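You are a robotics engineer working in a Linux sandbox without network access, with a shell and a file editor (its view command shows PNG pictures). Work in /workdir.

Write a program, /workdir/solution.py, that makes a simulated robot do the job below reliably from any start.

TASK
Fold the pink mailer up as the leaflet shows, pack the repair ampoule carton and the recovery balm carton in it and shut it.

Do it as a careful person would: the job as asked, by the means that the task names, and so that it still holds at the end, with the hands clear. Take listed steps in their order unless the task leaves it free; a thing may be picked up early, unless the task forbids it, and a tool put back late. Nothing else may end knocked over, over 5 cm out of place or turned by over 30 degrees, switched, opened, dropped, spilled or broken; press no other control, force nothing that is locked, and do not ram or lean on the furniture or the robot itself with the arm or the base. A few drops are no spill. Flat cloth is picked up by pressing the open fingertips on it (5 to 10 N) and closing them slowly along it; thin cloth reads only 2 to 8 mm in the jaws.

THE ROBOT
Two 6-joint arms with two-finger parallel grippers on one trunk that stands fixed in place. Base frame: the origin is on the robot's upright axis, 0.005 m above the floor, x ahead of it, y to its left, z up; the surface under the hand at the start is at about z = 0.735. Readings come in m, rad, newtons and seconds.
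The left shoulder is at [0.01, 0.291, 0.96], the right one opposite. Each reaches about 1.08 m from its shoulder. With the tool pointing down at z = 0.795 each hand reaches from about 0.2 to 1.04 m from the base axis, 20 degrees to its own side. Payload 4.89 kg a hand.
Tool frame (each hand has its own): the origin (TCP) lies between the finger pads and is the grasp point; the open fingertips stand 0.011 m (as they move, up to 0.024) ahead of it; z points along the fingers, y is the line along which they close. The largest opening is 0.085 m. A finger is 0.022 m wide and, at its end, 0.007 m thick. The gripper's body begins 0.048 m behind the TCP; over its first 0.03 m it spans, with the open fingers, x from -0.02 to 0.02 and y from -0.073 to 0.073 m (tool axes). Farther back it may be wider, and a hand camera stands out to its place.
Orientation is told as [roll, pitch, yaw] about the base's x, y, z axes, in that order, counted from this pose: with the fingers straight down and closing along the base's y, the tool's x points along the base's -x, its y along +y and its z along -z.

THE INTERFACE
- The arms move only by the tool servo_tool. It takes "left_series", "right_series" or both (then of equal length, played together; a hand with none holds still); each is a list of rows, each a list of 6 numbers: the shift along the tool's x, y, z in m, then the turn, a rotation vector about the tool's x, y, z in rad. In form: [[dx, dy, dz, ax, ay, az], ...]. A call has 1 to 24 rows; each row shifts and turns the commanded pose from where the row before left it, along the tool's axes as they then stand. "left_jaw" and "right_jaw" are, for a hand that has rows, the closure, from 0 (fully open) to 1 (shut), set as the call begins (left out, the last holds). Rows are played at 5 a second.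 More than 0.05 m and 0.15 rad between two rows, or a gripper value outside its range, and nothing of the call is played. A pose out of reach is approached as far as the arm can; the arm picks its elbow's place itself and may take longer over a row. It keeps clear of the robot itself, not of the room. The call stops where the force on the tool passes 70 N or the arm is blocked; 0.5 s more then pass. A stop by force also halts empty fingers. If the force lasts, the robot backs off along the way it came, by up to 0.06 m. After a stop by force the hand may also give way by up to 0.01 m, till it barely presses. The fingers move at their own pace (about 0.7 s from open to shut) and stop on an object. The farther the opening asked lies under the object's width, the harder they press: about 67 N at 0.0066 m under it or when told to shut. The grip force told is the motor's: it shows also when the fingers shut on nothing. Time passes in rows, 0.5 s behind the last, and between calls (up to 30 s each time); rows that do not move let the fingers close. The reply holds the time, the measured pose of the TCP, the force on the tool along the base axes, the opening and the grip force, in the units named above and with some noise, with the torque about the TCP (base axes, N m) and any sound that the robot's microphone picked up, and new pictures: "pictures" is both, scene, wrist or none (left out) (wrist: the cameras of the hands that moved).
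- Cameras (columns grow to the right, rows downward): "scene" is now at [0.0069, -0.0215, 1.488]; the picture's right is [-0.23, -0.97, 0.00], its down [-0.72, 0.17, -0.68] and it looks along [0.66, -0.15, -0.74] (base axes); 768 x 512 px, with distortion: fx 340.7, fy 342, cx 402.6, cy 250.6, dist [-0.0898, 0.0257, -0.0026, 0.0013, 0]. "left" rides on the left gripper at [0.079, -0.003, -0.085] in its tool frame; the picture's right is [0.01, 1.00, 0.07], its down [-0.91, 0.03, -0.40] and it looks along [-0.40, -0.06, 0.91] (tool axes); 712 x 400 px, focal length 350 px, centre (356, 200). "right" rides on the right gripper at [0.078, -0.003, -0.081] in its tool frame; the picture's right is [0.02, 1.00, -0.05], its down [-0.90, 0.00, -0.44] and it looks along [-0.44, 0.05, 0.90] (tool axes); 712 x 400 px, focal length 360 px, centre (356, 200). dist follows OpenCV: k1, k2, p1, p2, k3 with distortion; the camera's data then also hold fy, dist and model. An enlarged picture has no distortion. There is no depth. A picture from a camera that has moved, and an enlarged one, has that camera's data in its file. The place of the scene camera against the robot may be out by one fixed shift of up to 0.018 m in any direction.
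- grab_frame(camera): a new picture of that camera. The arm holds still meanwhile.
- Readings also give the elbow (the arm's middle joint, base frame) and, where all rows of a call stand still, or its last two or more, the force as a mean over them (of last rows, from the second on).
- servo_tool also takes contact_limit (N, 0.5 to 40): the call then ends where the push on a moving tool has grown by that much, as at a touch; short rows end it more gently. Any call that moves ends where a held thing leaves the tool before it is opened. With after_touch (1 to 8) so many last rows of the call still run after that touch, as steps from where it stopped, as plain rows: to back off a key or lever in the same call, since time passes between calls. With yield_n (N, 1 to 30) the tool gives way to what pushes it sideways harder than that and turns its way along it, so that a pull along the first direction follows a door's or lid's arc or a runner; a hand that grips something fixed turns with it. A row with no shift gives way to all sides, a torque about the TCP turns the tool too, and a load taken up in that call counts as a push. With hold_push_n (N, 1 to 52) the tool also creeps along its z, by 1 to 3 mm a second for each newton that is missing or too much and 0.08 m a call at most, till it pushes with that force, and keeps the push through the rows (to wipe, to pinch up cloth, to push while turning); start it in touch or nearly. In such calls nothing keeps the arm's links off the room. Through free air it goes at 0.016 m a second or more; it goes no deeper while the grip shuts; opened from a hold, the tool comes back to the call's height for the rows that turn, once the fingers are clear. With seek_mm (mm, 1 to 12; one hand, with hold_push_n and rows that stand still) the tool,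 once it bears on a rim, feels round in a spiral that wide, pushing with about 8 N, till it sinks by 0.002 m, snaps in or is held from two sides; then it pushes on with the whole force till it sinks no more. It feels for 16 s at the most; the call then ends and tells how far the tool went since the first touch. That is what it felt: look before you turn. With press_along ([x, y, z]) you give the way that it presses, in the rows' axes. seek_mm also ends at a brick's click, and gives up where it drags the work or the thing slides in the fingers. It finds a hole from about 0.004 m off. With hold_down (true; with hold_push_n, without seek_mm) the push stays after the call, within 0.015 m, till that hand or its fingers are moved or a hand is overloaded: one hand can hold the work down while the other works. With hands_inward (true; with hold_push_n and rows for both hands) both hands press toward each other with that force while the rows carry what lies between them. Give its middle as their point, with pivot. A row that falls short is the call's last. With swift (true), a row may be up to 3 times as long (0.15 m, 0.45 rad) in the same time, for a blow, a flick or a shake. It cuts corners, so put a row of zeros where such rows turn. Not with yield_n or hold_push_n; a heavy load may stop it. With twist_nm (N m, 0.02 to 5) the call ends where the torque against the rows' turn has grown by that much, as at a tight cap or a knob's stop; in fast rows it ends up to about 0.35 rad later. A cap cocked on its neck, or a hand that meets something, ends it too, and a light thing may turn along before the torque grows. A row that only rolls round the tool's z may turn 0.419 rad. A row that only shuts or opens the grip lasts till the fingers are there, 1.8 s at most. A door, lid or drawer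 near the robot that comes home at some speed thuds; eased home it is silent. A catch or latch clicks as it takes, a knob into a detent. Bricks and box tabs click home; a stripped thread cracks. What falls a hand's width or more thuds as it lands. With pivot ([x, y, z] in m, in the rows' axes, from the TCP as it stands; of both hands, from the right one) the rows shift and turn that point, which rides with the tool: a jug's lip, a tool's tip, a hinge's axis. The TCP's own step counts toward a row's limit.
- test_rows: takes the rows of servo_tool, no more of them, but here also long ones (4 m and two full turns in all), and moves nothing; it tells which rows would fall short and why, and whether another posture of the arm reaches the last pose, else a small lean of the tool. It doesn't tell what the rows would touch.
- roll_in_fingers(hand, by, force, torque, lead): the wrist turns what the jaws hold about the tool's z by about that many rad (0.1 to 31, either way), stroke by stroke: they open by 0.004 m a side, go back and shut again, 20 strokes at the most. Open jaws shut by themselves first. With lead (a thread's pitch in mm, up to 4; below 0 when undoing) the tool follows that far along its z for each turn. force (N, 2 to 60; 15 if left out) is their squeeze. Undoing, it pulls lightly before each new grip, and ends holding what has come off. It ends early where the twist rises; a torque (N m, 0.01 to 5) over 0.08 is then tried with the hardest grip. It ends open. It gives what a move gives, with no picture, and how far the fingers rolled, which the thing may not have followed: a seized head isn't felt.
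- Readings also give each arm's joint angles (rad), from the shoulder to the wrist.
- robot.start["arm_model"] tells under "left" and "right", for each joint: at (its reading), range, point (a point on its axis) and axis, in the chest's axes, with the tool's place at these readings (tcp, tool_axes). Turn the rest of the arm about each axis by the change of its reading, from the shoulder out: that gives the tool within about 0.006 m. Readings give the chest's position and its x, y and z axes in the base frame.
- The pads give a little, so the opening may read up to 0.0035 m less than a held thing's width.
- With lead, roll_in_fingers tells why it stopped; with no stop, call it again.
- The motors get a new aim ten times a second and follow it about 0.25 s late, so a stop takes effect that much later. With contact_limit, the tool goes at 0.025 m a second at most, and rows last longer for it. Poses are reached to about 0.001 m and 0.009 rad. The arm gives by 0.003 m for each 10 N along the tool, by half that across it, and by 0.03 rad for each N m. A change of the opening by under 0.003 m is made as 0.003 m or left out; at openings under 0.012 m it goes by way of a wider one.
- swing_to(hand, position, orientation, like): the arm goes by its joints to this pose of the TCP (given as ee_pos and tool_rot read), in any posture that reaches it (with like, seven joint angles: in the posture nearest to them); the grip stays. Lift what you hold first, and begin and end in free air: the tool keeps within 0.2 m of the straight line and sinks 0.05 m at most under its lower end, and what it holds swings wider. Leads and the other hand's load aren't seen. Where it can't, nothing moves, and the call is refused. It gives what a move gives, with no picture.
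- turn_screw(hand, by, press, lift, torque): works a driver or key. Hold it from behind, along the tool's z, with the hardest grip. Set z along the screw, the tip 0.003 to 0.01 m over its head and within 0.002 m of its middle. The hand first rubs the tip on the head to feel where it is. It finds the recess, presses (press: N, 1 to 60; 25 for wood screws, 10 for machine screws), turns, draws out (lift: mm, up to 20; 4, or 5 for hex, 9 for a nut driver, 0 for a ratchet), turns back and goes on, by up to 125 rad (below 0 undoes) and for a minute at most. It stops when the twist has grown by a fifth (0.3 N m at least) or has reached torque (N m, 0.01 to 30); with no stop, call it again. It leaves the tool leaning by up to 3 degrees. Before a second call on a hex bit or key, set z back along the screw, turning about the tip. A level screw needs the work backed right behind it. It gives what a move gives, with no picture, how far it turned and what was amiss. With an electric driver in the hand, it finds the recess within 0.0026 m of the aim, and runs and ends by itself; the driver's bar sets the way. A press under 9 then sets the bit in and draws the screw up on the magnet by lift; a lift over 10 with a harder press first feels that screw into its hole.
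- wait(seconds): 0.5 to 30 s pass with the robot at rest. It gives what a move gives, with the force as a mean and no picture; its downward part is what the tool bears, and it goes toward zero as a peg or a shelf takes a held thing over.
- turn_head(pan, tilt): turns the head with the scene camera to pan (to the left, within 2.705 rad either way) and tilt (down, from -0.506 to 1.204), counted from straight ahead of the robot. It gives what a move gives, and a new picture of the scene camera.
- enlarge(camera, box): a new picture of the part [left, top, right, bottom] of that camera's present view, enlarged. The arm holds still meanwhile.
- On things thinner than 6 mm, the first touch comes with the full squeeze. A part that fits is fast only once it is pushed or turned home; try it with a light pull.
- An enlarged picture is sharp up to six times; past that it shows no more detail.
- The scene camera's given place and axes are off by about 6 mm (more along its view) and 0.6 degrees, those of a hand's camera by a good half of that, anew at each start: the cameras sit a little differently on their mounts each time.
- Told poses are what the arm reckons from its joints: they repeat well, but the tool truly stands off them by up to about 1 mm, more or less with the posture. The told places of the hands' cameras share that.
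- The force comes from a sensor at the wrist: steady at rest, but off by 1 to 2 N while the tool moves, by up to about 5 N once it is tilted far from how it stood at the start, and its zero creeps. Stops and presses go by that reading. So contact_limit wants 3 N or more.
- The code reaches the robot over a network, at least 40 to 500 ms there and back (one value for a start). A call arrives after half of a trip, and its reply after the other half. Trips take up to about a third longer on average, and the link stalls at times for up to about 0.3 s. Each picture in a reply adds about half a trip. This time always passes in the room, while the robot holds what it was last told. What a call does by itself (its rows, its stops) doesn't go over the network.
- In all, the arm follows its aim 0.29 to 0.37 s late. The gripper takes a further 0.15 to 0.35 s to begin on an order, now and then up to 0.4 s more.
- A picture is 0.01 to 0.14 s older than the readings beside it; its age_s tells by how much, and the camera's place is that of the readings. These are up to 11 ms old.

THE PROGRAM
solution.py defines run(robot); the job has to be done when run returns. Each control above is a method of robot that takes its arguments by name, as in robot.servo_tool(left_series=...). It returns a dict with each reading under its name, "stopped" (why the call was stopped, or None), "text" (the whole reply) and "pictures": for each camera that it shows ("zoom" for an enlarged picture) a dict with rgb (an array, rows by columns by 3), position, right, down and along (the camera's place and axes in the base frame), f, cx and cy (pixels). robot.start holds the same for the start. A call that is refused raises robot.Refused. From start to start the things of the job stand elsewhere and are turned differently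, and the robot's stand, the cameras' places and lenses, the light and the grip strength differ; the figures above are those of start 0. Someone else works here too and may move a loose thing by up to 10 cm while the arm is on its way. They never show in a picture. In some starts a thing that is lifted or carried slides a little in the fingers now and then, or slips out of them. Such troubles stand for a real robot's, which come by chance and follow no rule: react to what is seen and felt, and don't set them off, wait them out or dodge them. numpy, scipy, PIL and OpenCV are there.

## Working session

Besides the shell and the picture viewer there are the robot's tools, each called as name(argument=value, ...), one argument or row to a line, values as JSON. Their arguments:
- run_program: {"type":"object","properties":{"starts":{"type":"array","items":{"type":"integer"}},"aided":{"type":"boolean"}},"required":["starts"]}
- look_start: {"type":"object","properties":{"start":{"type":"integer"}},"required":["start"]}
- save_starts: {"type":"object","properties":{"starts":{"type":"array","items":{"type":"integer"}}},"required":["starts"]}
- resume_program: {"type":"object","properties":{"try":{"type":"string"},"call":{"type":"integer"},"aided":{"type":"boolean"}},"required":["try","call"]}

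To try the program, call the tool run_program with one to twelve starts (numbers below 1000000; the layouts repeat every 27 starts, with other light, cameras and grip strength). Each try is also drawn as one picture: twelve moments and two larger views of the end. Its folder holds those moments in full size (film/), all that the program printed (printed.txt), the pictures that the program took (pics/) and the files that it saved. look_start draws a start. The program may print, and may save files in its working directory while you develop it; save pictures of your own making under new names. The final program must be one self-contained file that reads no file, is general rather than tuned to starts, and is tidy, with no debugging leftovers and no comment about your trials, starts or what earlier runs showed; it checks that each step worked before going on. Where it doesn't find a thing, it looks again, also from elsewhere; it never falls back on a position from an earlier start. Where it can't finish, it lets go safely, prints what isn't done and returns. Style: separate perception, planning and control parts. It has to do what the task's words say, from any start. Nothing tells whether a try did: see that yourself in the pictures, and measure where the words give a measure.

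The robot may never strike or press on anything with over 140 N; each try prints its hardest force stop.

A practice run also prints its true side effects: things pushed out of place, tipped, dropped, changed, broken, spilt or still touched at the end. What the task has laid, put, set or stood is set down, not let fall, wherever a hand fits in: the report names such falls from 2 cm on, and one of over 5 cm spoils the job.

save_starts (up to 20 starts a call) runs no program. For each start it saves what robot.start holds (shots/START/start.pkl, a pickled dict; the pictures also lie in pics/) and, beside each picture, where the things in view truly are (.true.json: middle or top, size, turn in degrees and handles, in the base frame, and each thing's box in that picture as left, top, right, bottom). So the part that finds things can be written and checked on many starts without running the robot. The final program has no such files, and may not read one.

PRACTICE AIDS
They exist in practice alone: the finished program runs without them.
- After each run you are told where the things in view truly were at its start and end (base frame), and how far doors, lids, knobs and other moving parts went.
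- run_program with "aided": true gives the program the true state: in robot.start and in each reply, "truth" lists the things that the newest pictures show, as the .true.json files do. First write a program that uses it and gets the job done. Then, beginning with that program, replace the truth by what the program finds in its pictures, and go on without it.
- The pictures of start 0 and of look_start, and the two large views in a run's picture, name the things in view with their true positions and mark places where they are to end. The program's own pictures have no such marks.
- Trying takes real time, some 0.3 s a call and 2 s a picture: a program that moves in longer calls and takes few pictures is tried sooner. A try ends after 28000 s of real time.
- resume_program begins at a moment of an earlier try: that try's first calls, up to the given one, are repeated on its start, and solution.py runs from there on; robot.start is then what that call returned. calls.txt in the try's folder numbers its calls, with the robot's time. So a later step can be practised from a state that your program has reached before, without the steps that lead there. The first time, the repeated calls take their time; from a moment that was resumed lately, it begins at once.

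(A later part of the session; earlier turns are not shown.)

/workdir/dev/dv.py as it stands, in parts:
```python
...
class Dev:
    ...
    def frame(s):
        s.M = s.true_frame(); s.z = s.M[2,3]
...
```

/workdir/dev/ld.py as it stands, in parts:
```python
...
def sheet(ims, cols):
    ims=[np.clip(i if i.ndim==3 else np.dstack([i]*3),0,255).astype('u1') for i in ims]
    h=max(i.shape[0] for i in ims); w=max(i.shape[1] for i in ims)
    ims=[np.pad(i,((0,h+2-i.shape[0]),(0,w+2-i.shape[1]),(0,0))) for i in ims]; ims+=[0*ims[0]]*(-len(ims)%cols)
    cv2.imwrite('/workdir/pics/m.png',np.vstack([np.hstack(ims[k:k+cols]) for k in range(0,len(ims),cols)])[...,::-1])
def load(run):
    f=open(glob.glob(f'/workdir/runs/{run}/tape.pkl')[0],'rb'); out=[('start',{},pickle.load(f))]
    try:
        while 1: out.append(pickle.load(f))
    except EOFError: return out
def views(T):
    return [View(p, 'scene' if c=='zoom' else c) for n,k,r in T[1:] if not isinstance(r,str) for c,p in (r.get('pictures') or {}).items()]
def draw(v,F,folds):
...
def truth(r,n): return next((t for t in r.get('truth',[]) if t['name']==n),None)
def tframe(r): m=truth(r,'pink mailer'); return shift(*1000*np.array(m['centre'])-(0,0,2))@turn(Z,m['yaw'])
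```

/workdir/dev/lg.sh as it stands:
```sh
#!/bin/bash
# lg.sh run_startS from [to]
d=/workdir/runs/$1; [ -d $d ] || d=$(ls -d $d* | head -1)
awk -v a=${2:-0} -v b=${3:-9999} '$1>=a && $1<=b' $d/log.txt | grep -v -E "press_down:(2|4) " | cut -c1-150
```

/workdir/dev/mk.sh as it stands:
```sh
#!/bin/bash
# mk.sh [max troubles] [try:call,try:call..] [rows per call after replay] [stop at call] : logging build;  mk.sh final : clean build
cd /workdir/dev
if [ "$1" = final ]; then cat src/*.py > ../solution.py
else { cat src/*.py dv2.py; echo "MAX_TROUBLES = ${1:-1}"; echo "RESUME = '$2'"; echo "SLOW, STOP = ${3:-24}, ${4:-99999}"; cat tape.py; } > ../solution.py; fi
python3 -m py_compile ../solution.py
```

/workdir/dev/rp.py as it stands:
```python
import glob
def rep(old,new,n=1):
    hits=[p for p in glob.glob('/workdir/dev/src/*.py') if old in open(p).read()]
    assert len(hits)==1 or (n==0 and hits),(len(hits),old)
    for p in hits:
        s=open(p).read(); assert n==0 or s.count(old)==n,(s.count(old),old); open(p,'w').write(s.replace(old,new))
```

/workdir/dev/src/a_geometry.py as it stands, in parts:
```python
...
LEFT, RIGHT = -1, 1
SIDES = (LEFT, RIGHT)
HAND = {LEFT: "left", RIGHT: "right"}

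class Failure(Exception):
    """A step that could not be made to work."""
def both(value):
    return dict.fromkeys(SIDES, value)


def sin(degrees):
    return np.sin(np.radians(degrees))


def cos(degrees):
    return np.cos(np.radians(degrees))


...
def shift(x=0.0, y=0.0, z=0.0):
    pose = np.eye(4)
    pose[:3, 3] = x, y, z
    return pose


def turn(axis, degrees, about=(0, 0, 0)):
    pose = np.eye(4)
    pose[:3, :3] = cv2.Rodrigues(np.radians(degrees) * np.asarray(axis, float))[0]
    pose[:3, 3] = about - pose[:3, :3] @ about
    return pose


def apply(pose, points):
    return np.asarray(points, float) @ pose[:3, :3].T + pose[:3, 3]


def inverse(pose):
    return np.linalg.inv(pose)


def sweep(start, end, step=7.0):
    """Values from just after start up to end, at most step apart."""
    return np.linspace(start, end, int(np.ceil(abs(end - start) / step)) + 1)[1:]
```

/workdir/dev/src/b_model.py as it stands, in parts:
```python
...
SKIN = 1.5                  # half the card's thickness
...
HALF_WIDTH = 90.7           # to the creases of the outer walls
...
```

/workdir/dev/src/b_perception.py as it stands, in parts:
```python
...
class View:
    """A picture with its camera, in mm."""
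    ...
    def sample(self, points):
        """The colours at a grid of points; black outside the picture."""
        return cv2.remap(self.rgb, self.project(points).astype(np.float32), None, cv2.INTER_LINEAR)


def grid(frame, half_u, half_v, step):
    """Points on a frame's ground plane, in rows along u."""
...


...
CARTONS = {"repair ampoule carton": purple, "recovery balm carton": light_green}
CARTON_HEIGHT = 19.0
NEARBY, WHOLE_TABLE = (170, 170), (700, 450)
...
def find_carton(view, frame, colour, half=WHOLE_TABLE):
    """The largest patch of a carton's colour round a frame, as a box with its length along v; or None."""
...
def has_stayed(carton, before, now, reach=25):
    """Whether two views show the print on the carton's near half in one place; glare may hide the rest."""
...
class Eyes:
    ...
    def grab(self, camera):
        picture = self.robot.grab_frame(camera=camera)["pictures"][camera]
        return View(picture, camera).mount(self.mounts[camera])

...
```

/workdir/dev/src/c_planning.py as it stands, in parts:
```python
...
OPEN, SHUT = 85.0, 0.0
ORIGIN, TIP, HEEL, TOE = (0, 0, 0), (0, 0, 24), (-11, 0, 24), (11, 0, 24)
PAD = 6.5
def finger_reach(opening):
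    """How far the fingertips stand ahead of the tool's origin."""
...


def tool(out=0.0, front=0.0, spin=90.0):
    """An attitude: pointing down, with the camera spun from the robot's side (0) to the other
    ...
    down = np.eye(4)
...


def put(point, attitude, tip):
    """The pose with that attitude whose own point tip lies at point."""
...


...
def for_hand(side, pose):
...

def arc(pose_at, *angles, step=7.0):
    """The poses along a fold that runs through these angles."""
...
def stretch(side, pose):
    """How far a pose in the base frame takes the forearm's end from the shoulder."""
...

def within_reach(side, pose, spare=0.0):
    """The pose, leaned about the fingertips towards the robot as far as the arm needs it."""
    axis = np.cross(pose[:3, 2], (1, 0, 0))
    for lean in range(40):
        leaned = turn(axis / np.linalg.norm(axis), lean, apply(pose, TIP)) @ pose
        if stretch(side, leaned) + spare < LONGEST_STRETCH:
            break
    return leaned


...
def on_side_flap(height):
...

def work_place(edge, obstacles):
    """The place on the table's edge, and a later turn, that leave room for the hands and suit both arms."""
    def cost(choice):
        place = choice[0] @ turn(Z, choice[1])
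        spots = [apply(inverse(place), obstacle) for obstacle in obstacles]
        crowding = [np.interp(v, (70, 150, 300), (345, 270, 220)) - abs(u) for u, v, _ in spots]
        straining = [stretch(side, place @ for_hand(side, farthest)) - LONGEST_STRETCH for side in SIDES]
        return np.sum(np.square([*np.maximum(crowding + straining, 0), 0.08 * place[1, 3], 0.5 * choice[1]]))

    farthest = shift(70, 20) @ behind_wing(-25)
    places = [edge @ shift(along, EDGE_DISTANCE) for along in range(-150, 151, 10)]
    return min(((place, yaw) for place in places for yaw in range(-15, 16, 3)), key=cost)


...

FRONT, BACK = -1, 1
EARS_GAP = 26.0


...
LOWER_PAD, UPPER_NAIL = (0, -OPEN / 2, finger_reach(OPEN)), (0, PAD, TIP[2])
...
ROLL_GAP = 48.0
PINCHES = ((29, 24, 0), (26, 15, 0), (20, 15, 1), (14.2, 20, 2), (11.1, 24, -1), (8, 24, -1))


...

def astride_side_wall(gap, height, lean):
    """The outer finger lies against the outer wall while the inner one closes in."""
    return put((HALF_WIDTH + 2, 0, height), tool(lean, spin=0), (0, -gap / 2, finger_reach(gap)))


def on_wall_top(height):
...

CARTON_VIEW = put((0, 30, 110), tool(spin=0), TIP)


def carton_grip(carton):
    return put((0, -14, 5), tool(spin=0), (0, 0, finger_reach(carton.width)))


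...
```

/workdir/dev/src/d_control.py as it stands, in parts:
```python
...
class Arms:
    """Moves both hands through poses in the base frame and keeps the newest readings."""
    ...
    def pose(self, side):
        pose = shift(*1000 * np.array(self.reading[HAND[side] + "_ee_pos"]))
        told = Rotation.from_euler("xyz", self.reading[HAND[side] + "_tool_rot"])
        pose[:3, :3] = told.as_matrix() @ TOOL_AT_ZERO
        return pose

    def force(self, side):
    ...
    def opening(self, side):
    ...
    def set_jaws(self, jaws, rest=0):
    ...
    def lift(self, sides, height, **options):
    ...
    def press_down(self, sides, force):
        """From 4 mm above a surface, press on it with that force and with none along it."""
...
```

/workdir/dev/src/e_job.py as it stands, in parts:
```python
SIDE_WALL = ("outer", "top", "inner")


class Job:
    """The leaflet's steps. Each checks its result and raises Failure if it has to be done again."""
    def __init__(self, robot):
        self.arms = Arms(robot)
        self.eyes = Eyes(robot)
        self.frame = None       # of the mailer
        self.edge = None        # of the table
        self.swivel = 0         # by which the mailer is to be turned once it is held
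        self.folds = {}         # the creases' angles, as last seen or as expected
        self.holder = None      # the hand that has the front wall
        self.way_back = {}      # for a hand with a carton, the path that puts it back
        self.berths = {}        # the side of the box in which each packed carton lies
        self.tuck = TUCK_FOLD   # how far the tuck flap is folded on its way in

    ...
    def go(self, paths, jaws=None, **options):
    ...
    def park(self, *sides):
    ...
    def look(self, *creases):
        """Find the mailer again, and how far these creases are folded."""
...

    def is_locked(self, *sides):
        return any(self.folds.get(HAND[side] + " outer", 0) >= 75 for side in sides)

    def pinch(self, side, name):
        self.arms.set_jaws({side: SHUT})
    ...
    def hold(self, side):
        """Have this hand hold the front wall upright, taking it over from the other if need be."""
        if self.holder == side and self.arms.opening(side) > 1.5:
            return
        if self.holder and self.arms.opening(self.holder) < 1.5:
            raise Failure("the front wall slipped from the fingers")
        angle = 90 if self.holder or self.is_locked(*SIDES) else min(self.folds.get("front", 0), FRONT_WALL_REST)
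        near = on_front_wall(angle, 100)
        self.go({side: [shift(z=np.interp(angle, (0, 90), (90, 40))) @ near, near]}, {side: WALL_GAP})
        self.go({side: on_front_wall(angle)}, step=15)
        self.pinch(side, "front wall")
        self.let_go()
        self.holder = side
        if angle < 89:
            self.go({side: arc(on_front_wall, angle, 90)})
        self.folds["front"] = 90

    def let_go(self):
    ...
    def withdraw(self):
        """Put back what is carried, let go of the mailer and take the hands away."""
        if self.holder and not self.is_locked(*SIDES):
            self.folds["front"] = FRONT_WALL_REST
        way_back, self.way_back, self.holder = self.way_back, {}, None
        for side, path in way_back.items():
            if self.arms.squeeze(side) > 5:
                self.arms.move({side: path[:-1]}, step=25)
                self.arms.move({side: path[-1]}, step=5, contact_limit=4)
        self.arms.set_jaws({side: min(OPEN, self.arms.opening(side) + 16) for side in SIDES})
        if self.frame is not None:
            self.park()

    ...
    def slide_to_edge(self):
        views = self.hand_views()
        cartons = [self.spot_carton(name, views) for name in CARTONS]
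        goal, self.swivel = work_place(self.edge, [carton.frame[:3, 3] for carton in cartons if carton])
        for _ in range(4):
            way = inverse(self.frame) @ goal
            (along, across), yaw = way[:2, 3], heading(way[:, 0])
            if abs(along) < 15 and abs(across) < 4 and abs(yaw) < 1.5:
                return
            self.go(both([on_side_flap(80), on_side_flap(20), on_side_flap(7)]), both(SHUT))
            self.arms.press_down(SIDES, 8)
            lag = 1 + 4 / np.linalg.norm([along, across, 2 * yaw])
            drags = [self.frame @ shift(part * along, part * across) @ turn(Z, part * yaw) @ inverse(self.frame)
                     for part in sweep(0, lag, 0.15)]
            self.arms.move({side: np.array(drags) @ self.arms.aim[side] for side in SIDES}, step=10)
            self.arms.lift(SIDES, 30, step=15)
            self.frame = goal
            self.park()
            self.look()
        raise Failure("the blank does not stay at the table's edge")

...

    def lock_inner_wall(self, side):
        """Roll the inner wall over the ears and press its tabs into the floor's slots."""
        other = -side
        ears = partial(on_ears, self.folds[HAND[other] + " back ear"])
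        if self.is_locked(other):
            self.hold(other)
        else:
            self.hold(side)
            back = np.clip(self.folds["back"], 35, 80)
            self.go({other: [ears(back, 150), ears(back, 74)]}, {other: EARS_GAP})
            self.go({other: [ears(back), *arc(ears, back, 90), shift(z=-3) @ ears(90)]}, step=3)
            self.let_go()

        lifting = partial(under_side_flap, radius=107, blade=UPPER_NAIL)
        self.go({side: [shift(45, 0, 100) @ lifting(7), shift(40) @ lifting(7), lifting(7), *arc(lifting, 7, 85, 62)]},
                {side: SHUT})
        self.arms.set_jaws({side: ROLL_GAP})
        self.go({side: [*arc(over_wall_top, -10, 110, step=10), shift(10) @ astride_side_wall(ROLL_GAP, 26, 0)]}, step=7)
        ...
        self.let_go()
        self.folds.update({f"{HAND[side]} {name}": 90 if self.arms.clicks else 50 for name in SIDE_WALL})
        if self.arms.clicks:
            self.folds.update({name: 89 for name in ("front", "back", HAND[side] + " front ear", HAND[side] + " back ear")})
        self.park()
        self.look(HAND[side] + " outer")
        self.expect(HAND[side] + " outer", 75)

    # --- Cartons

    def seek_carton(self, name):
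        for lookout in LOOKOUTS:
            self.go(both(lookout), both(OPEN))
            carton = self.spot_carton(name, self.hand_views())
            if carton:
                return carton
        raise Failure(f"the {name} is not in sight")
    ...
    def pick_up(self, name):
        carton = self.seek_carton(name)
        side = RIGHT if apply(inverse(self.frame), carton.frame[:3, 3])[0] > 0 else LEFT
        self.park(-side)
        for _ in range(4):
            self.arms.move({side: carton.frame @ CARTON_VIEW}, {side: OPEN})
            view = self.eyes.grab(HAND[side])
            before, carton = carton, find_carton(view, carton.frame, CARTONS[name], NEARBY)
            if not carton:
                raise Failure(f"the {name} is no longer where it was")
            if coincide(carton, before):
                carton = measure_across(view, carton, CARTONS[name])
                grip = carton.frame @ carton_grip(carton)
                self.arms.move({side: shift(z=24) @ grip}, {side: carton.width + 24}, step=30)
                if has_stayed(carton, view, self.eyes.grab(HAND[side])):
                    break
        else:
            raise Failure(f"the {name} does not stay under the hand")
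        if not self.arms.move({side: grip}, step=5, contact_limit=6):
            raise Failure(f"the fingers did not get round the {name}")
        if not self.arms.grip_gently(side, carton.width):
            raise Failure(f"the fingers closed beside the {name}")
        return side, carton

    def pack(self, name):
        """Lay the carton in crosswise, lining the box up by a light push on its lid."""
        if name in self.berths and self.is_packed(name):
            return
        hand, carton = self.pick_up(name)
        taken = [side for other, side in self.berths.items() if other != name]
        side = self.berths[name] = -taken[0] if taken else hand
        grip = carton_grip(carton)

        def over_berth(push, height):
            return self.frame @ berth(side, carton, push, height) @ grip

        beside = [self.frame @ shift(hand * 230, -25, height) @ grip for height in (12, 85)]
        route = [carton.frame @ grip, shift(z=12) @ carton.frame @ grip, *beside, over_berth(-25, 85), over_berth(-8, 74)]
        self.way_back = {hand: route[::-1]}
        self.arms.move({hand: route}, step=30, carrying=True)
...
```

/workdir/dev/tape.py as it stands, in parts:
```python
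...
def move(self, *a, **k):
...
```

```bash
cd /workdir/dev && cat > st.py <<'E'
import sys
from ld import *
T=load(sys.argv[1]); side=sys.argv[2]
names=['front wall','back wall']+[f'{side} {n}' for n in ('front ear','back ear','outer wall','wall top','inner wall')]
print('call FW BW FE BE OW WT IW | tab u,z | w grip Fz | inner tip u,z')
for i in range(int(sys.argv[3]),int(sys.argv[4])+1):
    n,k,r=T[i]
    if n!='servo_tool': continue
    a=[(truth(r,'pink mailer '+m) or {}).get('now',np.nan) for m in names]
    o,t,w=np.cumsum(a[4:]); p=np.array([90.7,1.5])+63*np.array([cos(o),sin(o)])+7*np.array([cos(t),sin(t)])+63.6*np.array([cos(w),sin(w)])
    A=Arms.__new__(Arms); A.reading=r; s=LEFT if side=='left' else RIGHT
    P=for_hand(s,inverse(tframe(r))@A.pose(s)); g=A.opening(s); q=apply(P,(0,g/2,finger_reach(g)))
    print(i,*[f'{x:.1f}' for x in a],'|',*p.round(1),'|',round(g,1),r[side+'_grasp_force'],r[side+'_force'][2],'|',*q[[0,2]].round(1),'click'*r['text'].count('click'))
E
python3 st.py 060_start7 left 162 180;  python3 st.py 060_start7 right 189 206; for s in 4 5 6 8 9; do grep -E "inner_wall:(20|24)" ../runs/060_start$s/log.txt | awk '{printf "%s ", $1}'; echo; done
```

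```text
call FW BW FE BE OW WT IW | tab u,z | w grip Fz | inner tip u,z
162 nan nan 89.4 89.4 88.8 98.1 48.9 | 49.3 11.0 | 48.7 0.9 4.1 | 54.1 28.4 
163 nan nan 89.4 89.4 88.9 98.0 56.2 | 56.2 6.9 | 29.1 1.7 -0.5 | 63.4 24.1 
164 nan 87.2 89.4 89.4 89.1 98.1 62.8 | 63.0 3.9 | 26.4 0.8 2.2 | 66.4 17.0 
165 nan 87.2 89.4 89.4 89.0 90.0 74.0 | 66.2 3.8 | 23.2 9.2 1.5 | 68.9 17.5 
166 nan nan 89.4 89.4 89.1 78.1 91.5 | 72.4 3.7 | 18.3 14.2 -0.7 | 73.5 19.7 
167 nan nan 89.4 89.4 89.1 77.6 92.4 | 72.9 3.7 | 18.0 18.3 0.8 | 73.3 21.8 
168 nan nan 89.4 89.4 89.3 74.1 98.1 | 75.4 3.6 | 16.1 32.7 2.3 | 75.2 21.7 
169 nan nan 89.4 89.4 89.4 73.0 100.0 | 76.3 3.6 | 15.5 19.4 2.6 | 76.1 18.9 
170 nan nan 89.4 89.4 89.4 72.5 100.8 | 76.6 3.6 | 15.2 18.3 10.7 | 76.5 17.7 
171 nan nan 89.5 89.5 89.7 71.5 102.2 | 77.1 3.6 | 14.9 17.3 22.3 | 76.9 17.5 
172 nan nan 89.5 89.5 89.9 70.9 103.2 | 77.6 3.6 | 14.3 18.3 35.7 | 77.3 17.5 
173 nan nan 89.6 89.6 90.0 70.5 103.8 | 77.8 3.6 | 13.9 17.3 48.7 | 77.5 17.3 
174 nan 86.9 89.6 89.6 90.1 70.3 104.4 | 78.2 3.5 | 14.3 19.5 53.4 | 77.1 13.7 
175 nan 86.8 89.5 89.5 90.0 70.0 105.3 | 78.9 3.5 | 13.9 19.6 53.8 | 77.5 8.7 
176 nan 86.8 89.5 89.5 89.8 69.6 107.7 | 81.1 3.4 | 12.1 13.0 53.9 | 79.3 2.8 
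177 nan 86.6 89.5 89.5 89.9 69.0 110.6 | 83.7 3.4 | 11.2 8.8 -4.3 | 80.7 9.4 
178 nan 86.7 89.5 89.5 89.9 69.4 109.4 | 82.8 3.4 | 26.0 0.0 -0.6 | 72.5 10.4 
179 nan nan 89.5 89.5 89.9 69.4 109.3 | 82.7 3.4 | 26.0 0.1 0.4 | 67.6 81.4 
180 nan nan 89.5 89.5 89.8 69.4 109.3 | 82.7 3.4 | 26.0 0.0 0.1 | 67.3 85.7 
call FW BW FE BE OW WT IW | tab u,z | w grip Fz | inner tip u,z
189 89.4 82.6 89.4 90.8 89.2 84.8 57.6 | 45.1 15.4 | 49.3 0.4 2.4 | 51.2 27.6 
190 89.4 82.8 89.5 91.5 89.5 84.8 68.2 | 54.9 8.8 | 30.1 3.7 1.7 | 62.3 23.9 
191 89.4 83.0 89.6 92.3 90.0 86.1 73.9 | 62.0 5.2 | 26.4 1.1 1.3 | 66.0 17.6 
192 89.9 83.2 89.5 91.0 89.5 86.9 73.5 | 62.4 5.2 | 26.4 2.0 3.8 | 66.1 16.8 
193 90.0 83.1 89.4 89.3 89.0 84.4 82.0 | 68.8 3.7 | 21.1 4.6 1.6 | 71.4 17.0 
194 90.3 82.1 89.4 89.3 89.2 76.6 93.7 | 73.2 3.7 | 17.7 11.0 -4.1 | 74.7 18.9 
195 90.3 82.0 89.4 89.3 89.2 76.3 94.4 | 73.6 3.6 | 17.0 18.2 -4.0 | 75.2 19.8 
196 90.6 82.0 89.5 89.6 89.7 71.8 101.8 | 77.0 3.6 | 14.9 18.7 -3.3 | 77.0 20.1 
197 90.2 81.9 89.5 90.2 90.0 71.1 102.7 | 77.2 3.5 | 14.3 18.1 2.2 | 77.2 18.0 
198 90.1 81.9 90.0 91.2 90.4 69.9 104.2 | 77.6 3.6 | 14.3 17.4 8.8 | 77.5 17.2 
199 90.0 nan 90.0 90.9 90.4 68.7 109.3 | 81.9 3.4 | 10.9 11.2 23.8 | 80.9 17.1 
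200 89.9 81.9 91.1 90.8 90.4 68.7 109.4 | 82.1 3.4 | 10.9 10.8 30.9 | 80.7 14.0 
201 89.8 81.9 90.5 90.6 90.4 68.7 109.6 | 82.3 3.4 | 10.9 11.9 31.3 | 81.6 8.2 
202 89.8 81.9 90.0 90.2 90.4 68.6 110.0 | 82.6 3.4 | 10.5 10.3 31.0 | 81.8 2.5 
203 89.6 81.9 90.0 90.1 90.4 68.6 110.0 | 82.6 3.4 | 10.5 10.2 44.6 | 81.7 2.3 
204 89.5 81.9 89.9 90.0 90.4 68.6 110.0 | 82.6 3.4 | 10.5 10.9 56.0 | 81.7 2.2 
205 91.2 81.9 89.6 89.6 90.0 69.2 110.8 | 84.2 3.4 | 10.5 7.4 -8.9 | 82.0 7.1 
206 89.9 81.9 89.4 89.3 89.1 68.1 99.8 | 70.9 5.2 | 26.7 0.4 -0.5 | 72.1 15.4 
133 134 135 136 137 138 139 140 141 142 143 144 160 161 162 163 164 165 166 167 168 
118 119 120 121 122 123 124 125 126 142 143 144 145 146 147 148 
121 122 123 124 125 126 127 128 129 130 146 147 148 149 150 151 152 153 154 155 
119 120 121 122 123 124 125 141 142 143 144 145 146 147 148 149 150 
128 129 130 131 132 133 134 135 136 152 153 154 155 156 157 158 159 
```

```bash
cd /workdir/dev && python3 st.py 060_start4 left 135 144;python3 st.py 060_start4 right 162 168; python3 st.py 060_start6 left 123 130; python3 st.py 060_start8 left 121 125; python3 st.py 060_start9 left 130 136; ./lg.sh 060_start7 152 162;  ./lg.sh 060_start4 122 132
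```

```text
call FW BW FE BE OW WT IW | tab u,z | w grip Fz | inner tip u,z
135 nan 85.4 89.3 89.3 89.0 88.0 76.9 | 67.2 3.8 | 22.6 12.5 0.6 | 69.8 15.2 
136 nan 87.8 89.4 89.4 89.0 84.4 82.1 | 68.9 3.7 | 21.1 13.2 2.0 | 71.3 15.3 
137 nan nan 89.5 89.5 89.7 69.9 105.9 | 79.5 3.5 | 13.3 1.6 -1.7 | 78.3 17.1 
138 nan nan 89.5 89.5 89.9 69.5 109.0 | 82.5 3.4 | 10.9 5.1 -1.2 | 80.7 18.8 
139 nan nan 89.5 89.5 89.9 70.7 109.4 | 84.2 3.2 | 9.7 30.2 -2.4 | 81.8 19.2 
140 nan nan 89.7 89.7 90.2 71.6 108.5 | 84.2 3.1 | 9.7 29.6 1.2 | 82.2 16.6 
141 nan nan 89.8 89.8 90.3 71.8 108.3 | 84.2 3.1 | 9.7 29.2 11.1 | 82.2 16.6 
142 nan nan 89.8 89.8 90.3 72.0 108.2 | 84.3 3.0 | 9.7 29.7 23.7 | 82.2 16.6 
143 nan nan 89.8 89.8 90.3 72.2 108.0 | 84.2 3.0 | 9.7 29.7 37.5 | 82.2 16.4 
144 nan nan 89.9 89.9 90.3 79.7 100.7 | 84.3 2.1 | 9.7 30.3 47.9 | 82.2 15.8 clickclick
call FW BW FE BE OW WT IW | tab u,z | w grip Fz | inner tip u,z
162 90.2 88.6 89.4 89.4 89.1 79.2 89.8 | 71.7 3.7 | 19.9 0.8 -0.8 | 73.0 11.9 
163 90.2 88.6 89.4 89.4 89.0 80.1 88.3 | 71.1 3.7 | 20.3 2.0 -2.2 | 72.0 12.4 
164 91.1 nan 89.5 89.5 89.9 69.4 108.9 | 82.3 3.4 | 10.9 4.3 -4.3 | 81.3 14.5 
165 90.9 nan 89.5 89.5 89.9 69.6 108.6 | 82.1 3.4 | 11.7 0.8 1.0 | 80.4 22.7 
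166 90.8 nan 89.7 89.7 90.2 70.1 110.0 | 84.2 3.3 | 9.4 12.9 1.0 | 83.4 22.8 
167 90.3 nan 89.8 89.8 90.3 70.4 109.7 | 84.2 3.2 | 9.4 12.9 13.8 | 82.9 22.2 
168 90.2 nan 89.8 89.8 90.3 79.6 100.7 | 84.1 2.1 | 9.7 13.9 23.7 | 82.7 20.9 clickclick
call FW BW FE BE OW WT IW | tab u,z | w grip Fz | inner tip u,z
123 nan 86.6 89.6 89.6 90.1 98.2 60.3 | 60.5 4.3 | 28.0 3.2 3.4 | 64.2 17.2 
124 nan 86.9 89.4 89.4 89.0 91.3 72.2 | 65.7 3.8 | 23.6 8.3 4.1 | 68.9 17.0 
125 nan nan 89.4 89.4 89.3 74.0 98.1 | 75.3 3.6 | 16.4 4.3 -2.0 | 75.5 18.5 
126 nan nan 89.4 89.4 89.5 71.5 102.5 | 77.4 3.6 | 14.8 8.4 -1.5 | 77.0 20.0 
127 nan nan 89.5 89.5 89.9 69.4 109.0 | 82.4 3.4 | 11.2 5.0 -0.7 | 81.2 21.1 
128 nan nan 89.5 89.5 89.9 69.4 109.1 | 82.5 3.4 | 10.8 5.4 0.8 | 81.9 17.2 
129 nan nan 89.5 89.5 90.0 69.2 109.4 | 82.6 3.4 | 10.8 5.9 10.4 | 81.9 16.8 
130 nan 87.3 89.8 89.8 90.2 81.4 98.9 | 84.1 1.9 | 9.6 3.3 6.7 | 82.2 9.4 clickclick
call FW BW FE BE OW WT IW | tab u,z | w grip Fz | inner tip u,z
121 90.0 nan 89.4 89.4 89.0 84.2 82.3 | 68.9 3.7 | 20.8 3.8 2.7 | 71.9 16.8 
122 nan nan 89.5 89.5 89.6 80.6 98.7 | 83.0 2.1 | 14.0 0.0 -0.1 | 78.9 21.6 clickclick
123 nan nan 89.5 89.5 89.6 80.6 98.7 | 83.0 2.1 | 14.3 1.1 0.8 | 78.6 20.6 
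124 nan nan 89.5 89.5 89.8 80.6 98.7 | 83.0 2.1 | 11.7 1.1 -1.7 | 80.6 21.9 
125 nan nan 89.6 89.6 90.1 81.3 99.1 | 84.2 1.9 | 9.6 36.2 -0.2 | 82.4 22.6 
call FW BW FE BE OW WT IW | tab u,z | w grip Fz | inner tip u,z
130 nan 86.3 89.4 89.4 89.0 88.1 76.8 | 67.2 3.7 | 22.9 7.4 2.5 | 70.0 16.5 
131 nan nan 89.5 89.5 89.8 69.6 108.8 | 82.4 3.4 | 14.8 0.1 0.3 | 77.1 20.2 
132 nan nan 89.5 89.5 89.8 69.6 108.8 | 82.4 3.4 | 15.1 2.2 0.1 | 77.1 20.5 
133 nan nan 89.5 89.5 89.8 69.6 108.7 | 82.3 3.4 | 11.2 0.7 -0.6 | 81.0 21.3 
134 nan nan 89.5 89.5 89.9 71.6 108.5 | 84.2 3.1 | 9.5 6.3 0.0 | 82.1 22.5 
135 nan nan 89.7 89.7 90.2 74.1 106.1 | 84.2 2.8 | 9.5 6.6 7.7 | 82.3 21.0 
136 nan nan 89.8 89.8 90.3 79.8 100.5 | 84.1 2.1 | 9.5 7.3 13.9 | 82.2 18.3 clickclick
152 e_outer_wall:19 l-4,2,1 w3 FW=89 @-1,1,0 y-0.3 
153 park:6 r1,1,0 w85  @-1,1,0 y-0.3 
154 LOOK back:51 router:42  @0,-2,0 y0.0
155 k_inner_wall:9 r1,0,0 w26  @0,-1,0 y0.4 
156 k_inner_wall:10 r0,0,11 w26 BW=86 LOW=36 RBE=92 ROW=41 @-1,-1,0 y0.4 
157 let_go:3 l-5,1,-2 w30 r0,0,11 w26  @-1,-1,0 y0.4 
158 park:6 l-2,1,0 w30 r0,0,10 w26 L=-4 @-1,-2,0 y0.6 
159 k_inner_wall:14 l-3,0,-1 w0 r3,1,11 w26 LBE=86 LOW=60 @-1,-1,0 y0.4 
160 k_inner_wall:16 l-4,0,-1 w48 r2,1,10 w26 LOW=70 @-1,-1,0 y0.4 
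161 k_inner_wall:17 l-1,0,4 w48 r1,1,10 w26 LBE=89 LFE=89 LIW=16 LOW=87 LWT=94 @-1,-2,0 y0.2 
162 k_inner_wall:17 l0,1,4 w49 r1,1,10 w26 LIW=49 LWT=98 @-1,-2,0 y0.2 
122 e_outer_wall:19 l-1,-1,0 w3 FW=89 LFE=84 RFE=84 @0,1,1 y0.1 t1 
123 park:6 r-1,1,-1 w85  @0,1,1 y0.1 t1 
124 LOOK back:52 router:42  @1,-1,1 y0.3 t1
125 k_inner_wall:9 r0,1,-1 w26  @1,-1,1 y0.3 
126 k_inner_wall:10 r1,0,8 w26 BW=86 LOW=37 RBE=91 ROW=40 @1,-1,1 y0.2 
127 let_go:3 l0,-1,-1 w30 r0,0,8 w26  @0,-1,0 y0.2 
128 park:6 l-1,0,0 w30 r0,1,8 w26 L=-4 @0,-1,0 y0.1 
129 k_inner_wall:14 l0,-1,0 w0 r1,0,8 w26 LBE=85 LOW=60 @0,-1,1 y0.5 
130 k_inner_wall:16 l0,0,-1 w48 r0,0,8 w26 LFE=87 LOW=70 @0,-1,1 y0.5 
131 k_inner_wall:17 l-1,0,3 w48 r0,1,7 w26 LBE=89 LIW=15 LOW=88 LWT=98 @1,-1,0 y0.5 
132 k_inner_wall:17 l0,0,2 w48 r0,0,8 w26 LIW=48 @1,-1,0 y0.5 
```

```bash
cd /workdir/dev; ./lg.sh 060_start9 168 188; cat > t.py <<'E'
from ld import *
def drift(carton, before, now, reach=25):
    near = carton.frame @ shift(0, -carton.length / 4, CARTON_HEIGHT)
    old, new = (cv2.blur(view.sample(grid(near, carton.width // 2 + 5 + more, carton.length // 4 + more, 1)), (3,3))
                for view, more in ((before, 0), (now, reach)))
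    _, likeness, _, place = cv2.minMaxLoc(cv2.matchTemplate(new, old, cv2.TM_CCOEFF_NORMED))
    return round(likeness,2), np.subtract(place, reach)
ims=[]
for run in sorted(glob.glob('/workdir/runs/060*/tape.pkl')):
    run=run[:-9]; T=load(run.split('/')[-1])
    for i in range(150,min(len(T)-1,190 if run[-1]=='9' else 999)):
        if T[i][0]=='grab_frame' and T[i-2][0]=='grab_frame' and T[i-1][0]=='servo_tool':
            c=T[i][1]['camera']
            if T[i-1][2][c+'_width']>0.08: continue
            a,b=(View(T[j][2]['pictures'][c],c) for j in (i-2,i))
            for n in CARTONS:
                t=truth(T[i-2][2],n)
                if not t or np.linalg.norm(np.array(t['centre'][:2])-T[i-1][2][c+'_ee_pos'][:2])>.1: continue
                F=shift(*1000*np.array(t['centre'])-(0,0,10))@turn(Z,t['yaw'])
                cart=find_carton(a,F,CARTONS[n],NEARBY); t2=truth(T[i][2],n)
                print(run[-10:],i,n[:3],*drift(cart,a,b),t2 and 1000*(np.array(t2['centre'])-t['centre']),round(cart.length),t['size'][1],T[i-1][2][c+'_tool_rot'])
                if run[-1]=='9' and not ims: ims=[a.rgb,b.rgb]
sheet(ims,2)
E
python3 t.py
```

```text
168 LOOK rfrontear:89 rbackear:89 router:87 rtop:90 rinner:90  @0,-1,0 y1.1
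169 seek_carton:2 l0,0,0 w85 r-1,0,1 w85  @0,-1,0 y1.1 
172 park:6 r-1,0,0 w85  @0,-1,0 y1.1 
173 pick_up:5 l1,0,0 w85  @0,-1,0 y1.1 
175 pick_up:13 l1,0,0 w73  @0,-1,0 y0.5 
177 pick_up:5 l1,0,0 w85  @0,-1,0 y1.1 
179 pick_up:13 l1,0,1 w73  @0,-1,0 y0.5 
181 pick_up:5 l0,0,0 w85  @0,-1,0 y1.1 
183 pick_up:13 l1,0,1 w73  @0,-1,0 y0.5 
185 pick_up:5 l0,0,0 w85  @0,-1,0 y1.1 
187 pick_up:13 l1,0,1 w73  @0,-1,0 y0.5 
188 TROUBLE the repair ampoule carton does not stay under the hand
060_start4 185 rep 0.85 [-1 -4] [0. 0. 0.] 83 0.089 [0.0, 0.003, 0.037]
060_start4 205 rec 0.98 [0 1] [0. 0. 0.] 100 0.099 [0.0, 0.0, 0.595]
060_start5 165 rep 0.91 [0 1] [0. 0. 0.] 89 0.089 [-0.002, -0.002, -0.534]
060_start5 185 rec 0.97 [0 2] [0. 0. 0.] 101 0.1 [-0.002, -0.003, -0.688]
060_start6 172 rep 0.94 [-1  1] [0. 0. 0.] 95 0.095 [0.0, 0.002, -0.736]
060_start6 193 rec 0.94 [0 2] [0. 0. 0.] 94 0.094 [0.0, 0.0, -0.391]
060_start8 170 rep 0.9 [-1  1] [0. 0. 0.] 87 0.09 [-0.002, 0.0, -0.394]
060_start8 190 rec 0.91 [ 0 -1] [0. 0. 0.] 90 0.092 [0.002, 0.001, -0.258]
060_start9 176 rep 0.47 [5 0] [0. 0. 0.] 94 0.096 [0.0, -0.003, -0.05]
060_start9 180 rep 0.48 [6 0] [0. 0. 0.] 93 0.096 [-0.005, -0.002, -0.05]
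060_start9 184 rep 0.5 [6 0] [0. 0. 0.] 94 0.096 [-0.003, 0.0, -0.061]
060_start9 188 rep 0.51 [5 0] [0. 0. 0.] 93 0.096 [-0.005, 0.002, -0.061]
```

View /workdir/pics/m.png

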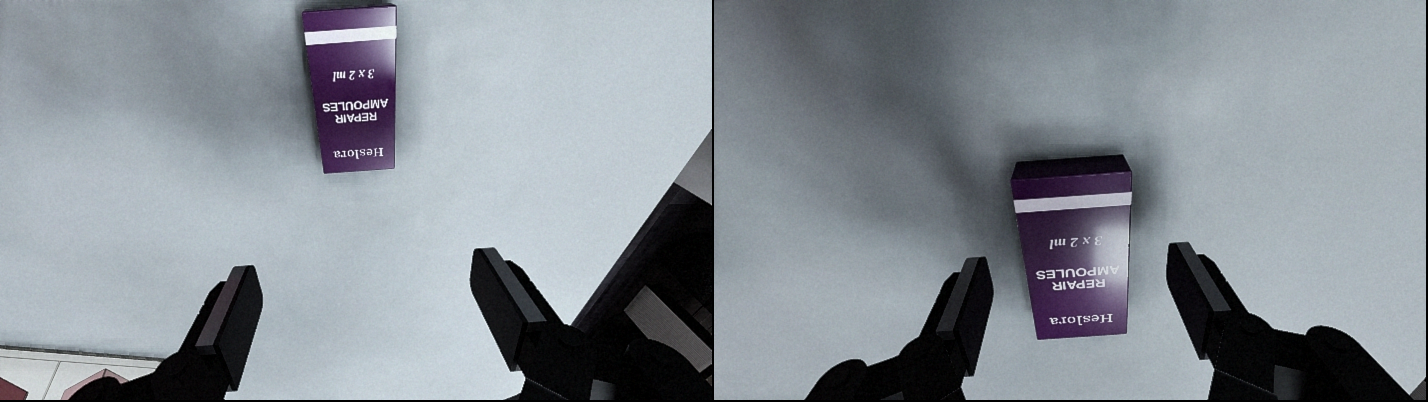

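```bash
cd /workdir/dev && cat > r.py <<'E'
from rp import rep
rep('''    near = carton.frame @ shift(0, -carton.length / 4, CARTON_HEIGHT)
    old, new = (cv2.blur(view.sample(grid(near, carton.width // 2 + 5 + more, carton.length // 4 + more, 1)), (3, 3))
                for view, more in ((before, 0), (now, reach)))
    _, likeness, _, (across, along) = cv2.minMaxLoc(cv2.matchTemplate(new, old, cv2.TM_CCOEFF_NORMED))
''','''    def pattern(view, margin):
        near = carton.frame @ shift(0, -carton.length / 4, CARTON_HEIGHT)
        light = view.sample(grid(near, carton.width // 2 + 5 + margin, carton.length // 4 + margin, 1)).mean(-1)
        return cv2.blur(light, (3, 3)) - cv2.blur(light, (9, 9))

    scores = cv2.matchTemplate(pattern(now, reach), pattern(before, 0), cv2.TM_CCOEFF_NORMED)
    _, likeness, _, (across, along) = cv2.minMaxLoc(scores)
''')
rep('''def within_reach(side, pose, spare=0.0):
    """The pose, leaned about the fingertips towards the robot as far as the arm needs it."""''','''def within_reach(side, pose, pivot=TIP):
    """The pose, leaned about a point of its own towards the robot as far as the arm needs it."""''')
rep('''lean, apply(pose, TIP)) @ pose
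        if stretch(side, leaned) + spare <''','''lean, apply(pose, pivot)) @ pose
        if stretch(side, leaned) <''')
rep('''CARTON_VIEW = put((0, 30, 110), tool(spin=0), TIP)


def carton_grip(carton):
    return put((0, -14, 5), tool(spin=0), (0, 0, finger_reach(carton.width)))
''','''def carton_view(side, carton):
    in_sight = (33, 0, 134)
    return inverse(carton.frame) @ within_reach(side, carton.frame @ put(ORIGIN, tool(spin=0), in_sight), in_sight)


def carton_grip(side, carton):
    upright = put((0, -14, 5), tool(spin=0), (0, 0, finger_reach(carton.width)))
    return inverse(carton.frame) @ within_reach(side, carton.frame @ upright)
''')
rep('''        for _ in range(4):
            self.arms.move({side: carton.frame @ CARTON_VIEW}, {side: OPEN})''','''        for sighting in range(5):
            self.arms.move({side: carton.frame @ carton_view(side, carton)}, {side: OPEN})''')
rep('''carton.frame @ carton_grip(carton)''','''carton.frame @ carton_grip(side, carton)''')
rep('''                if has_stayed(''','''                if sighting > 2 or has_stayed(''')
rep('''        grip = carton_grip(carton)''','''        grip = carton_grip(hand, carton)''')
# slide
rep('''def work_place(''','''def in_notch(end, slack, height):
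    """In the corner between an ear and a side flap. Two opposite corners lock the blank to the hands."""
    return put((137.5 + PAD + slack, end * (55 + TOE[0] + slack), height), tool(spin=0), TIP)


def work_place(''')
rep('''            self.go(both([on_side_flap(80), on_side_flap(20), on_side_flap(7)]), both(SHUT))
            self.arms.press_down(SIDES, 8)
            lag = 1 + 4 / np.linalg.norm([along, across, 2 * yaw])
            drags = [self.frame @ shift(part * along, part * across) @ turn(Z, part * yaw) @ inverse(self.frame)
                     for part in sweep(0, lag, 0.15)]
''','''            farther = RIGHT if self.frame[0, 0] > 0 else LEFT
            notch = {farther: partial(in_notch, FRONT), -farther: partial(in_notch, BACK)}
            self.go({side: [notch[side](5, 60), notch[side](5, 15)] for side in SIDES}, both(SHUT))
            self.go({side: [notch[side](5, 0.3), notch[side](0.5, 0.3)] for side in SIDES}, step=3)
            drags = [self.frame @ shift(part * along, part * across) @ turn(Z, part * yaw) @ inverse(self.frame)
                     for part in sweep(0, 1, 0.15)]
''')
rep('''FRONT, BACK = -1, 1
EARS_GAP''','''EARS_GAP''')
rep('''SIDES = (LEFT, RIGHT)
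''','''FRONT, BACK = -1, 1
SIDES = (LEFT, RIGHT)
''')
# inner wall
rep('''PINCHES = ((29, 24, 0), (26, 15, 0), (20, 15, 1), (14.2, 20, 2), (11.1, 24, -1), (8, 24, -1))
''','''SQUEEZED = 9.9              # the opening at which outer wall, ears and inner wall lie tight
PINCHES = ((29, 24, 0), (26, 15, 0), (20, 15, 1), (14.2, 20, 2), (11.1, 24, -1), (8, 24, -1))
''')
rep('''def astride_side_wall(''','''def round_rolled_wall(angle):
    """The outer finger raises an outer wall whose inner wall already leans over the ears."""
    point = (HALF_WIDTH + 52 * cos(angle) + 2 * sin(angle), 0, SKIN + 52 * sin(angle) - 2 * cos(angle))
    return put(point, tool(55, spin=0), (0, -ROLL_GAP / 2, finger_reach(ROLL_GAP)))


def astride_side_wall(''')
s=open('src/e_job.py').read()
a=s.index('    def lock_inner_wall'); b=s.index('    # --- Cartons')
s=s[:a]+'''    def roll_inner_wall(self, side):
        if HAND[side] + " inner" in self.folds:
            start = round_rolled_wall(20)
            path = [shift(50, 0, 100) @ start, shift(45) @ start]
            self.go({side: path}, {side: ROLL_GAP})
            path = [start, *arc(round_rolled_wall, 20, 90), astride_side_wall(ROLL_GAP, 54, 0)]
        else:
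            lifting = partial(under_side_flap, radius=107, blade=UPPER_NAIL)
            start = lifting(7)
            self.go({side: [shift(45, 0, 100) @ start, shift(40) @ start, start, *arc(lifting, 7, 85, 62)]}, {side: SHUT})
            self.arms.set_jaws({side: ROLL_GAP})
            path = arc(over_wall_top, -10, 110, step=10)
        self.go({side: [*path, shift(10) @ astride_side_wall(ROLL_GAP, 26, 0)]}, step=7)
        self.folds.update({HAND[side] + " top": 50, HAND[side] + " inner": 62})

    def seat_tabs(self, side, pinches):
        """Squeeze the walls together, no harder than needed, and drag the inner one down till it clicks."""
        for gap, height, lean in pinches:
            self.go({side: astride_side_wall(gap, height, lean)}, {side: gap}, step=2, rest=1)
        for tighter in (4.9, SHUT):
            if self.arms.opening(side) > SQUEEZED and not self.arms.clicks:
                self.arms.set_jaws({side: tighter}, rest=2)
        for _ in range(7):
            if self.arms.clicks >= 2 or self.arms.force(side)[2] > 50:
                break
            self.arms.lift([side], -6, step=2, rest=1)
        self.go({side: astride_side_wall(gap, 16, 0)}, step=6)

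    def lock_inner_wall(self, side):
        """Roll the inner wall over the ears and press its tabs into the floor's slots."""
        other, outer = -side, HAND[side] + " outer"
        ears = partial(on_ears, self.folds[HAND[other] + " back ear"])
        if other in self.locked:
            self.hold(other)
        else:
            self.hold(side)
            back = np.clip(self.folds["back"], 35, 80)
            self.go({other: [ears(back, 150), ears(back, 74)]}, {other: EARS_GAP})
            self.go({other: [ears(back), *arc(ears, back, 90), shift(z=-3) @ ears(90)]}, step=3)
            self.let_go()

        self.arms.clicks = 0
        self.roll_inner_wall(side)
        for pinches in (PINCHES, PINCHES[3:]):
            if self.arms.clicks < 2:
                self.seat_tabs(side, pinches)
        self.arms.set_jaws({side: 26})
        self.go({side: on_wall_top(85)})
        self.arms.set_jaws({side: SHUT})
        self.go({side: on_wall_top(68)})
        self.go({side: on_wall_top(48)}, step=2, contact_limit=12 if self.arms.clicks >= 2 else 35)
        self.go({side: on_wall_top(85)})
        if not self.holder:
            self.go({other: shift(0, -10, 60) @ ears(90)}, step=10)
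        self.let_go()
        if self.arms.clicks:
            self.locked.add(side)
            parts = ("outer", "top", "inner", "front ear", "back ear")
            self.folds.update(dict.fromkeys(["front", "back", *(f"{HAND[side]} {part}" for part in parts)], 89))
        self.park()
        self.look(outer)
        if self.folds[outer] < 75 or not self.arms.clicks:
            self.locked.discard(side)
            raise Failure("the tabs did not click into the floor")

'''+s[b:]
open('src/e_job.py','w').write(s)
rep('''SIDE_WALL = ("outer", "top", "inner")


''','')
rep('''    def is_locked(self, *sides):
        return any(self.folds.get(HAND[side] + " outer", 0) >= 75 for side in sides)

''','')
rep('self.holder or self.is_locked(*SIDES)','self.holder or self.locked')
rep('not self.is_locked(*SIDES)','not self.locked')
rep('''        self.holder = None      # the hand that has the front wall
''','''        self.holder = None      # the hand that has the front wall
        self.locked = set()     # the sides whose tabs are in the floor
''')
E
python3 r.py; cat > t.py <<'E'
from ld import *
for run in sorted(glob.glob('/workdir/runs/060*/tape.pkl')+glob.glob('/workdir/runs/057*[12]/tape.pkl')):
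    run=run[:-9]; T=load(run.split('/')[-1])
    for i in range(150,min(len(T)-1,190 if run[-1]=='9' else 999)):
        if T[i][0]=='grab_frame' and T[i-2][0]=='grab_frame' and T[i-1][0]=='servo_tool':
            c=T[i][1]['camera']
            if T[i-1][2][c+'_width']>0.08: continue
            a,b=(View(T[j][2]['pictures'][c],c) for j in (i-2,i))
            for n in CARTONS:
                t=truth(T[i-2][2],n)
                if not t or np.linalg.norm(np.array(t['centre'][:2])-T[i-1][2][c+'_ee_pos'][:2])>.1: continue
                F=shift(*1000*np.array(t['centre'])-(0,0,10))@turn(Z,t['yaw'])
                cart=find_carton(a,F,CARTONS[n],NEARBY); o=[has_stayed(cart,a,b)]
                for d in ((15,0),(0,12),(-30,5),(40,40),(0,-60)):
                    b.pose=shift(*d)@b.told; o.append(has_stayed(cart,a,b))
                print(run[-10:],i,n[:3],*map(int,o),end=' | ')
E
python3 t.py
```

```text
057_start1 173 rep 1 0 0 0 0 0 | 057_start1 193 rec 1 0 0 0 0 0 | 057_start2 181 rep 1 0 0 1 0 0 | 057_start2 203 rec 1 0 0 0 0 0 | 060_start4 185 rep 1 0 0 0 0 0 | 060_start4 205 rec 1 0 0 0 0 0 | 060_start5 165 rep 1 0 0 0 0 0 | 060_start5 185 rec 1 0 0 0 0 0 | 060_start6 172 rep 1 0 0 0 0 0 | 060_start6 193 rec 1 0 0 0 0 0 | 060_start8 170 rep 1 0 0 0 0 0 | 060_start8 190 rec 1 0 0 0 0 0 | 060_start9 176 rep 1 0 0 0 0 0 | 060_start9 180 rep 1 0 0 0 0 0 | 060_start9 184 rep 1 0 0 0 0 0 | 060_start9 188 rep 1 0 0 0 0 0 | 
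```

```bash
cd /workdir/dev && ./mk.sh 2
```

```text
(no output)
```

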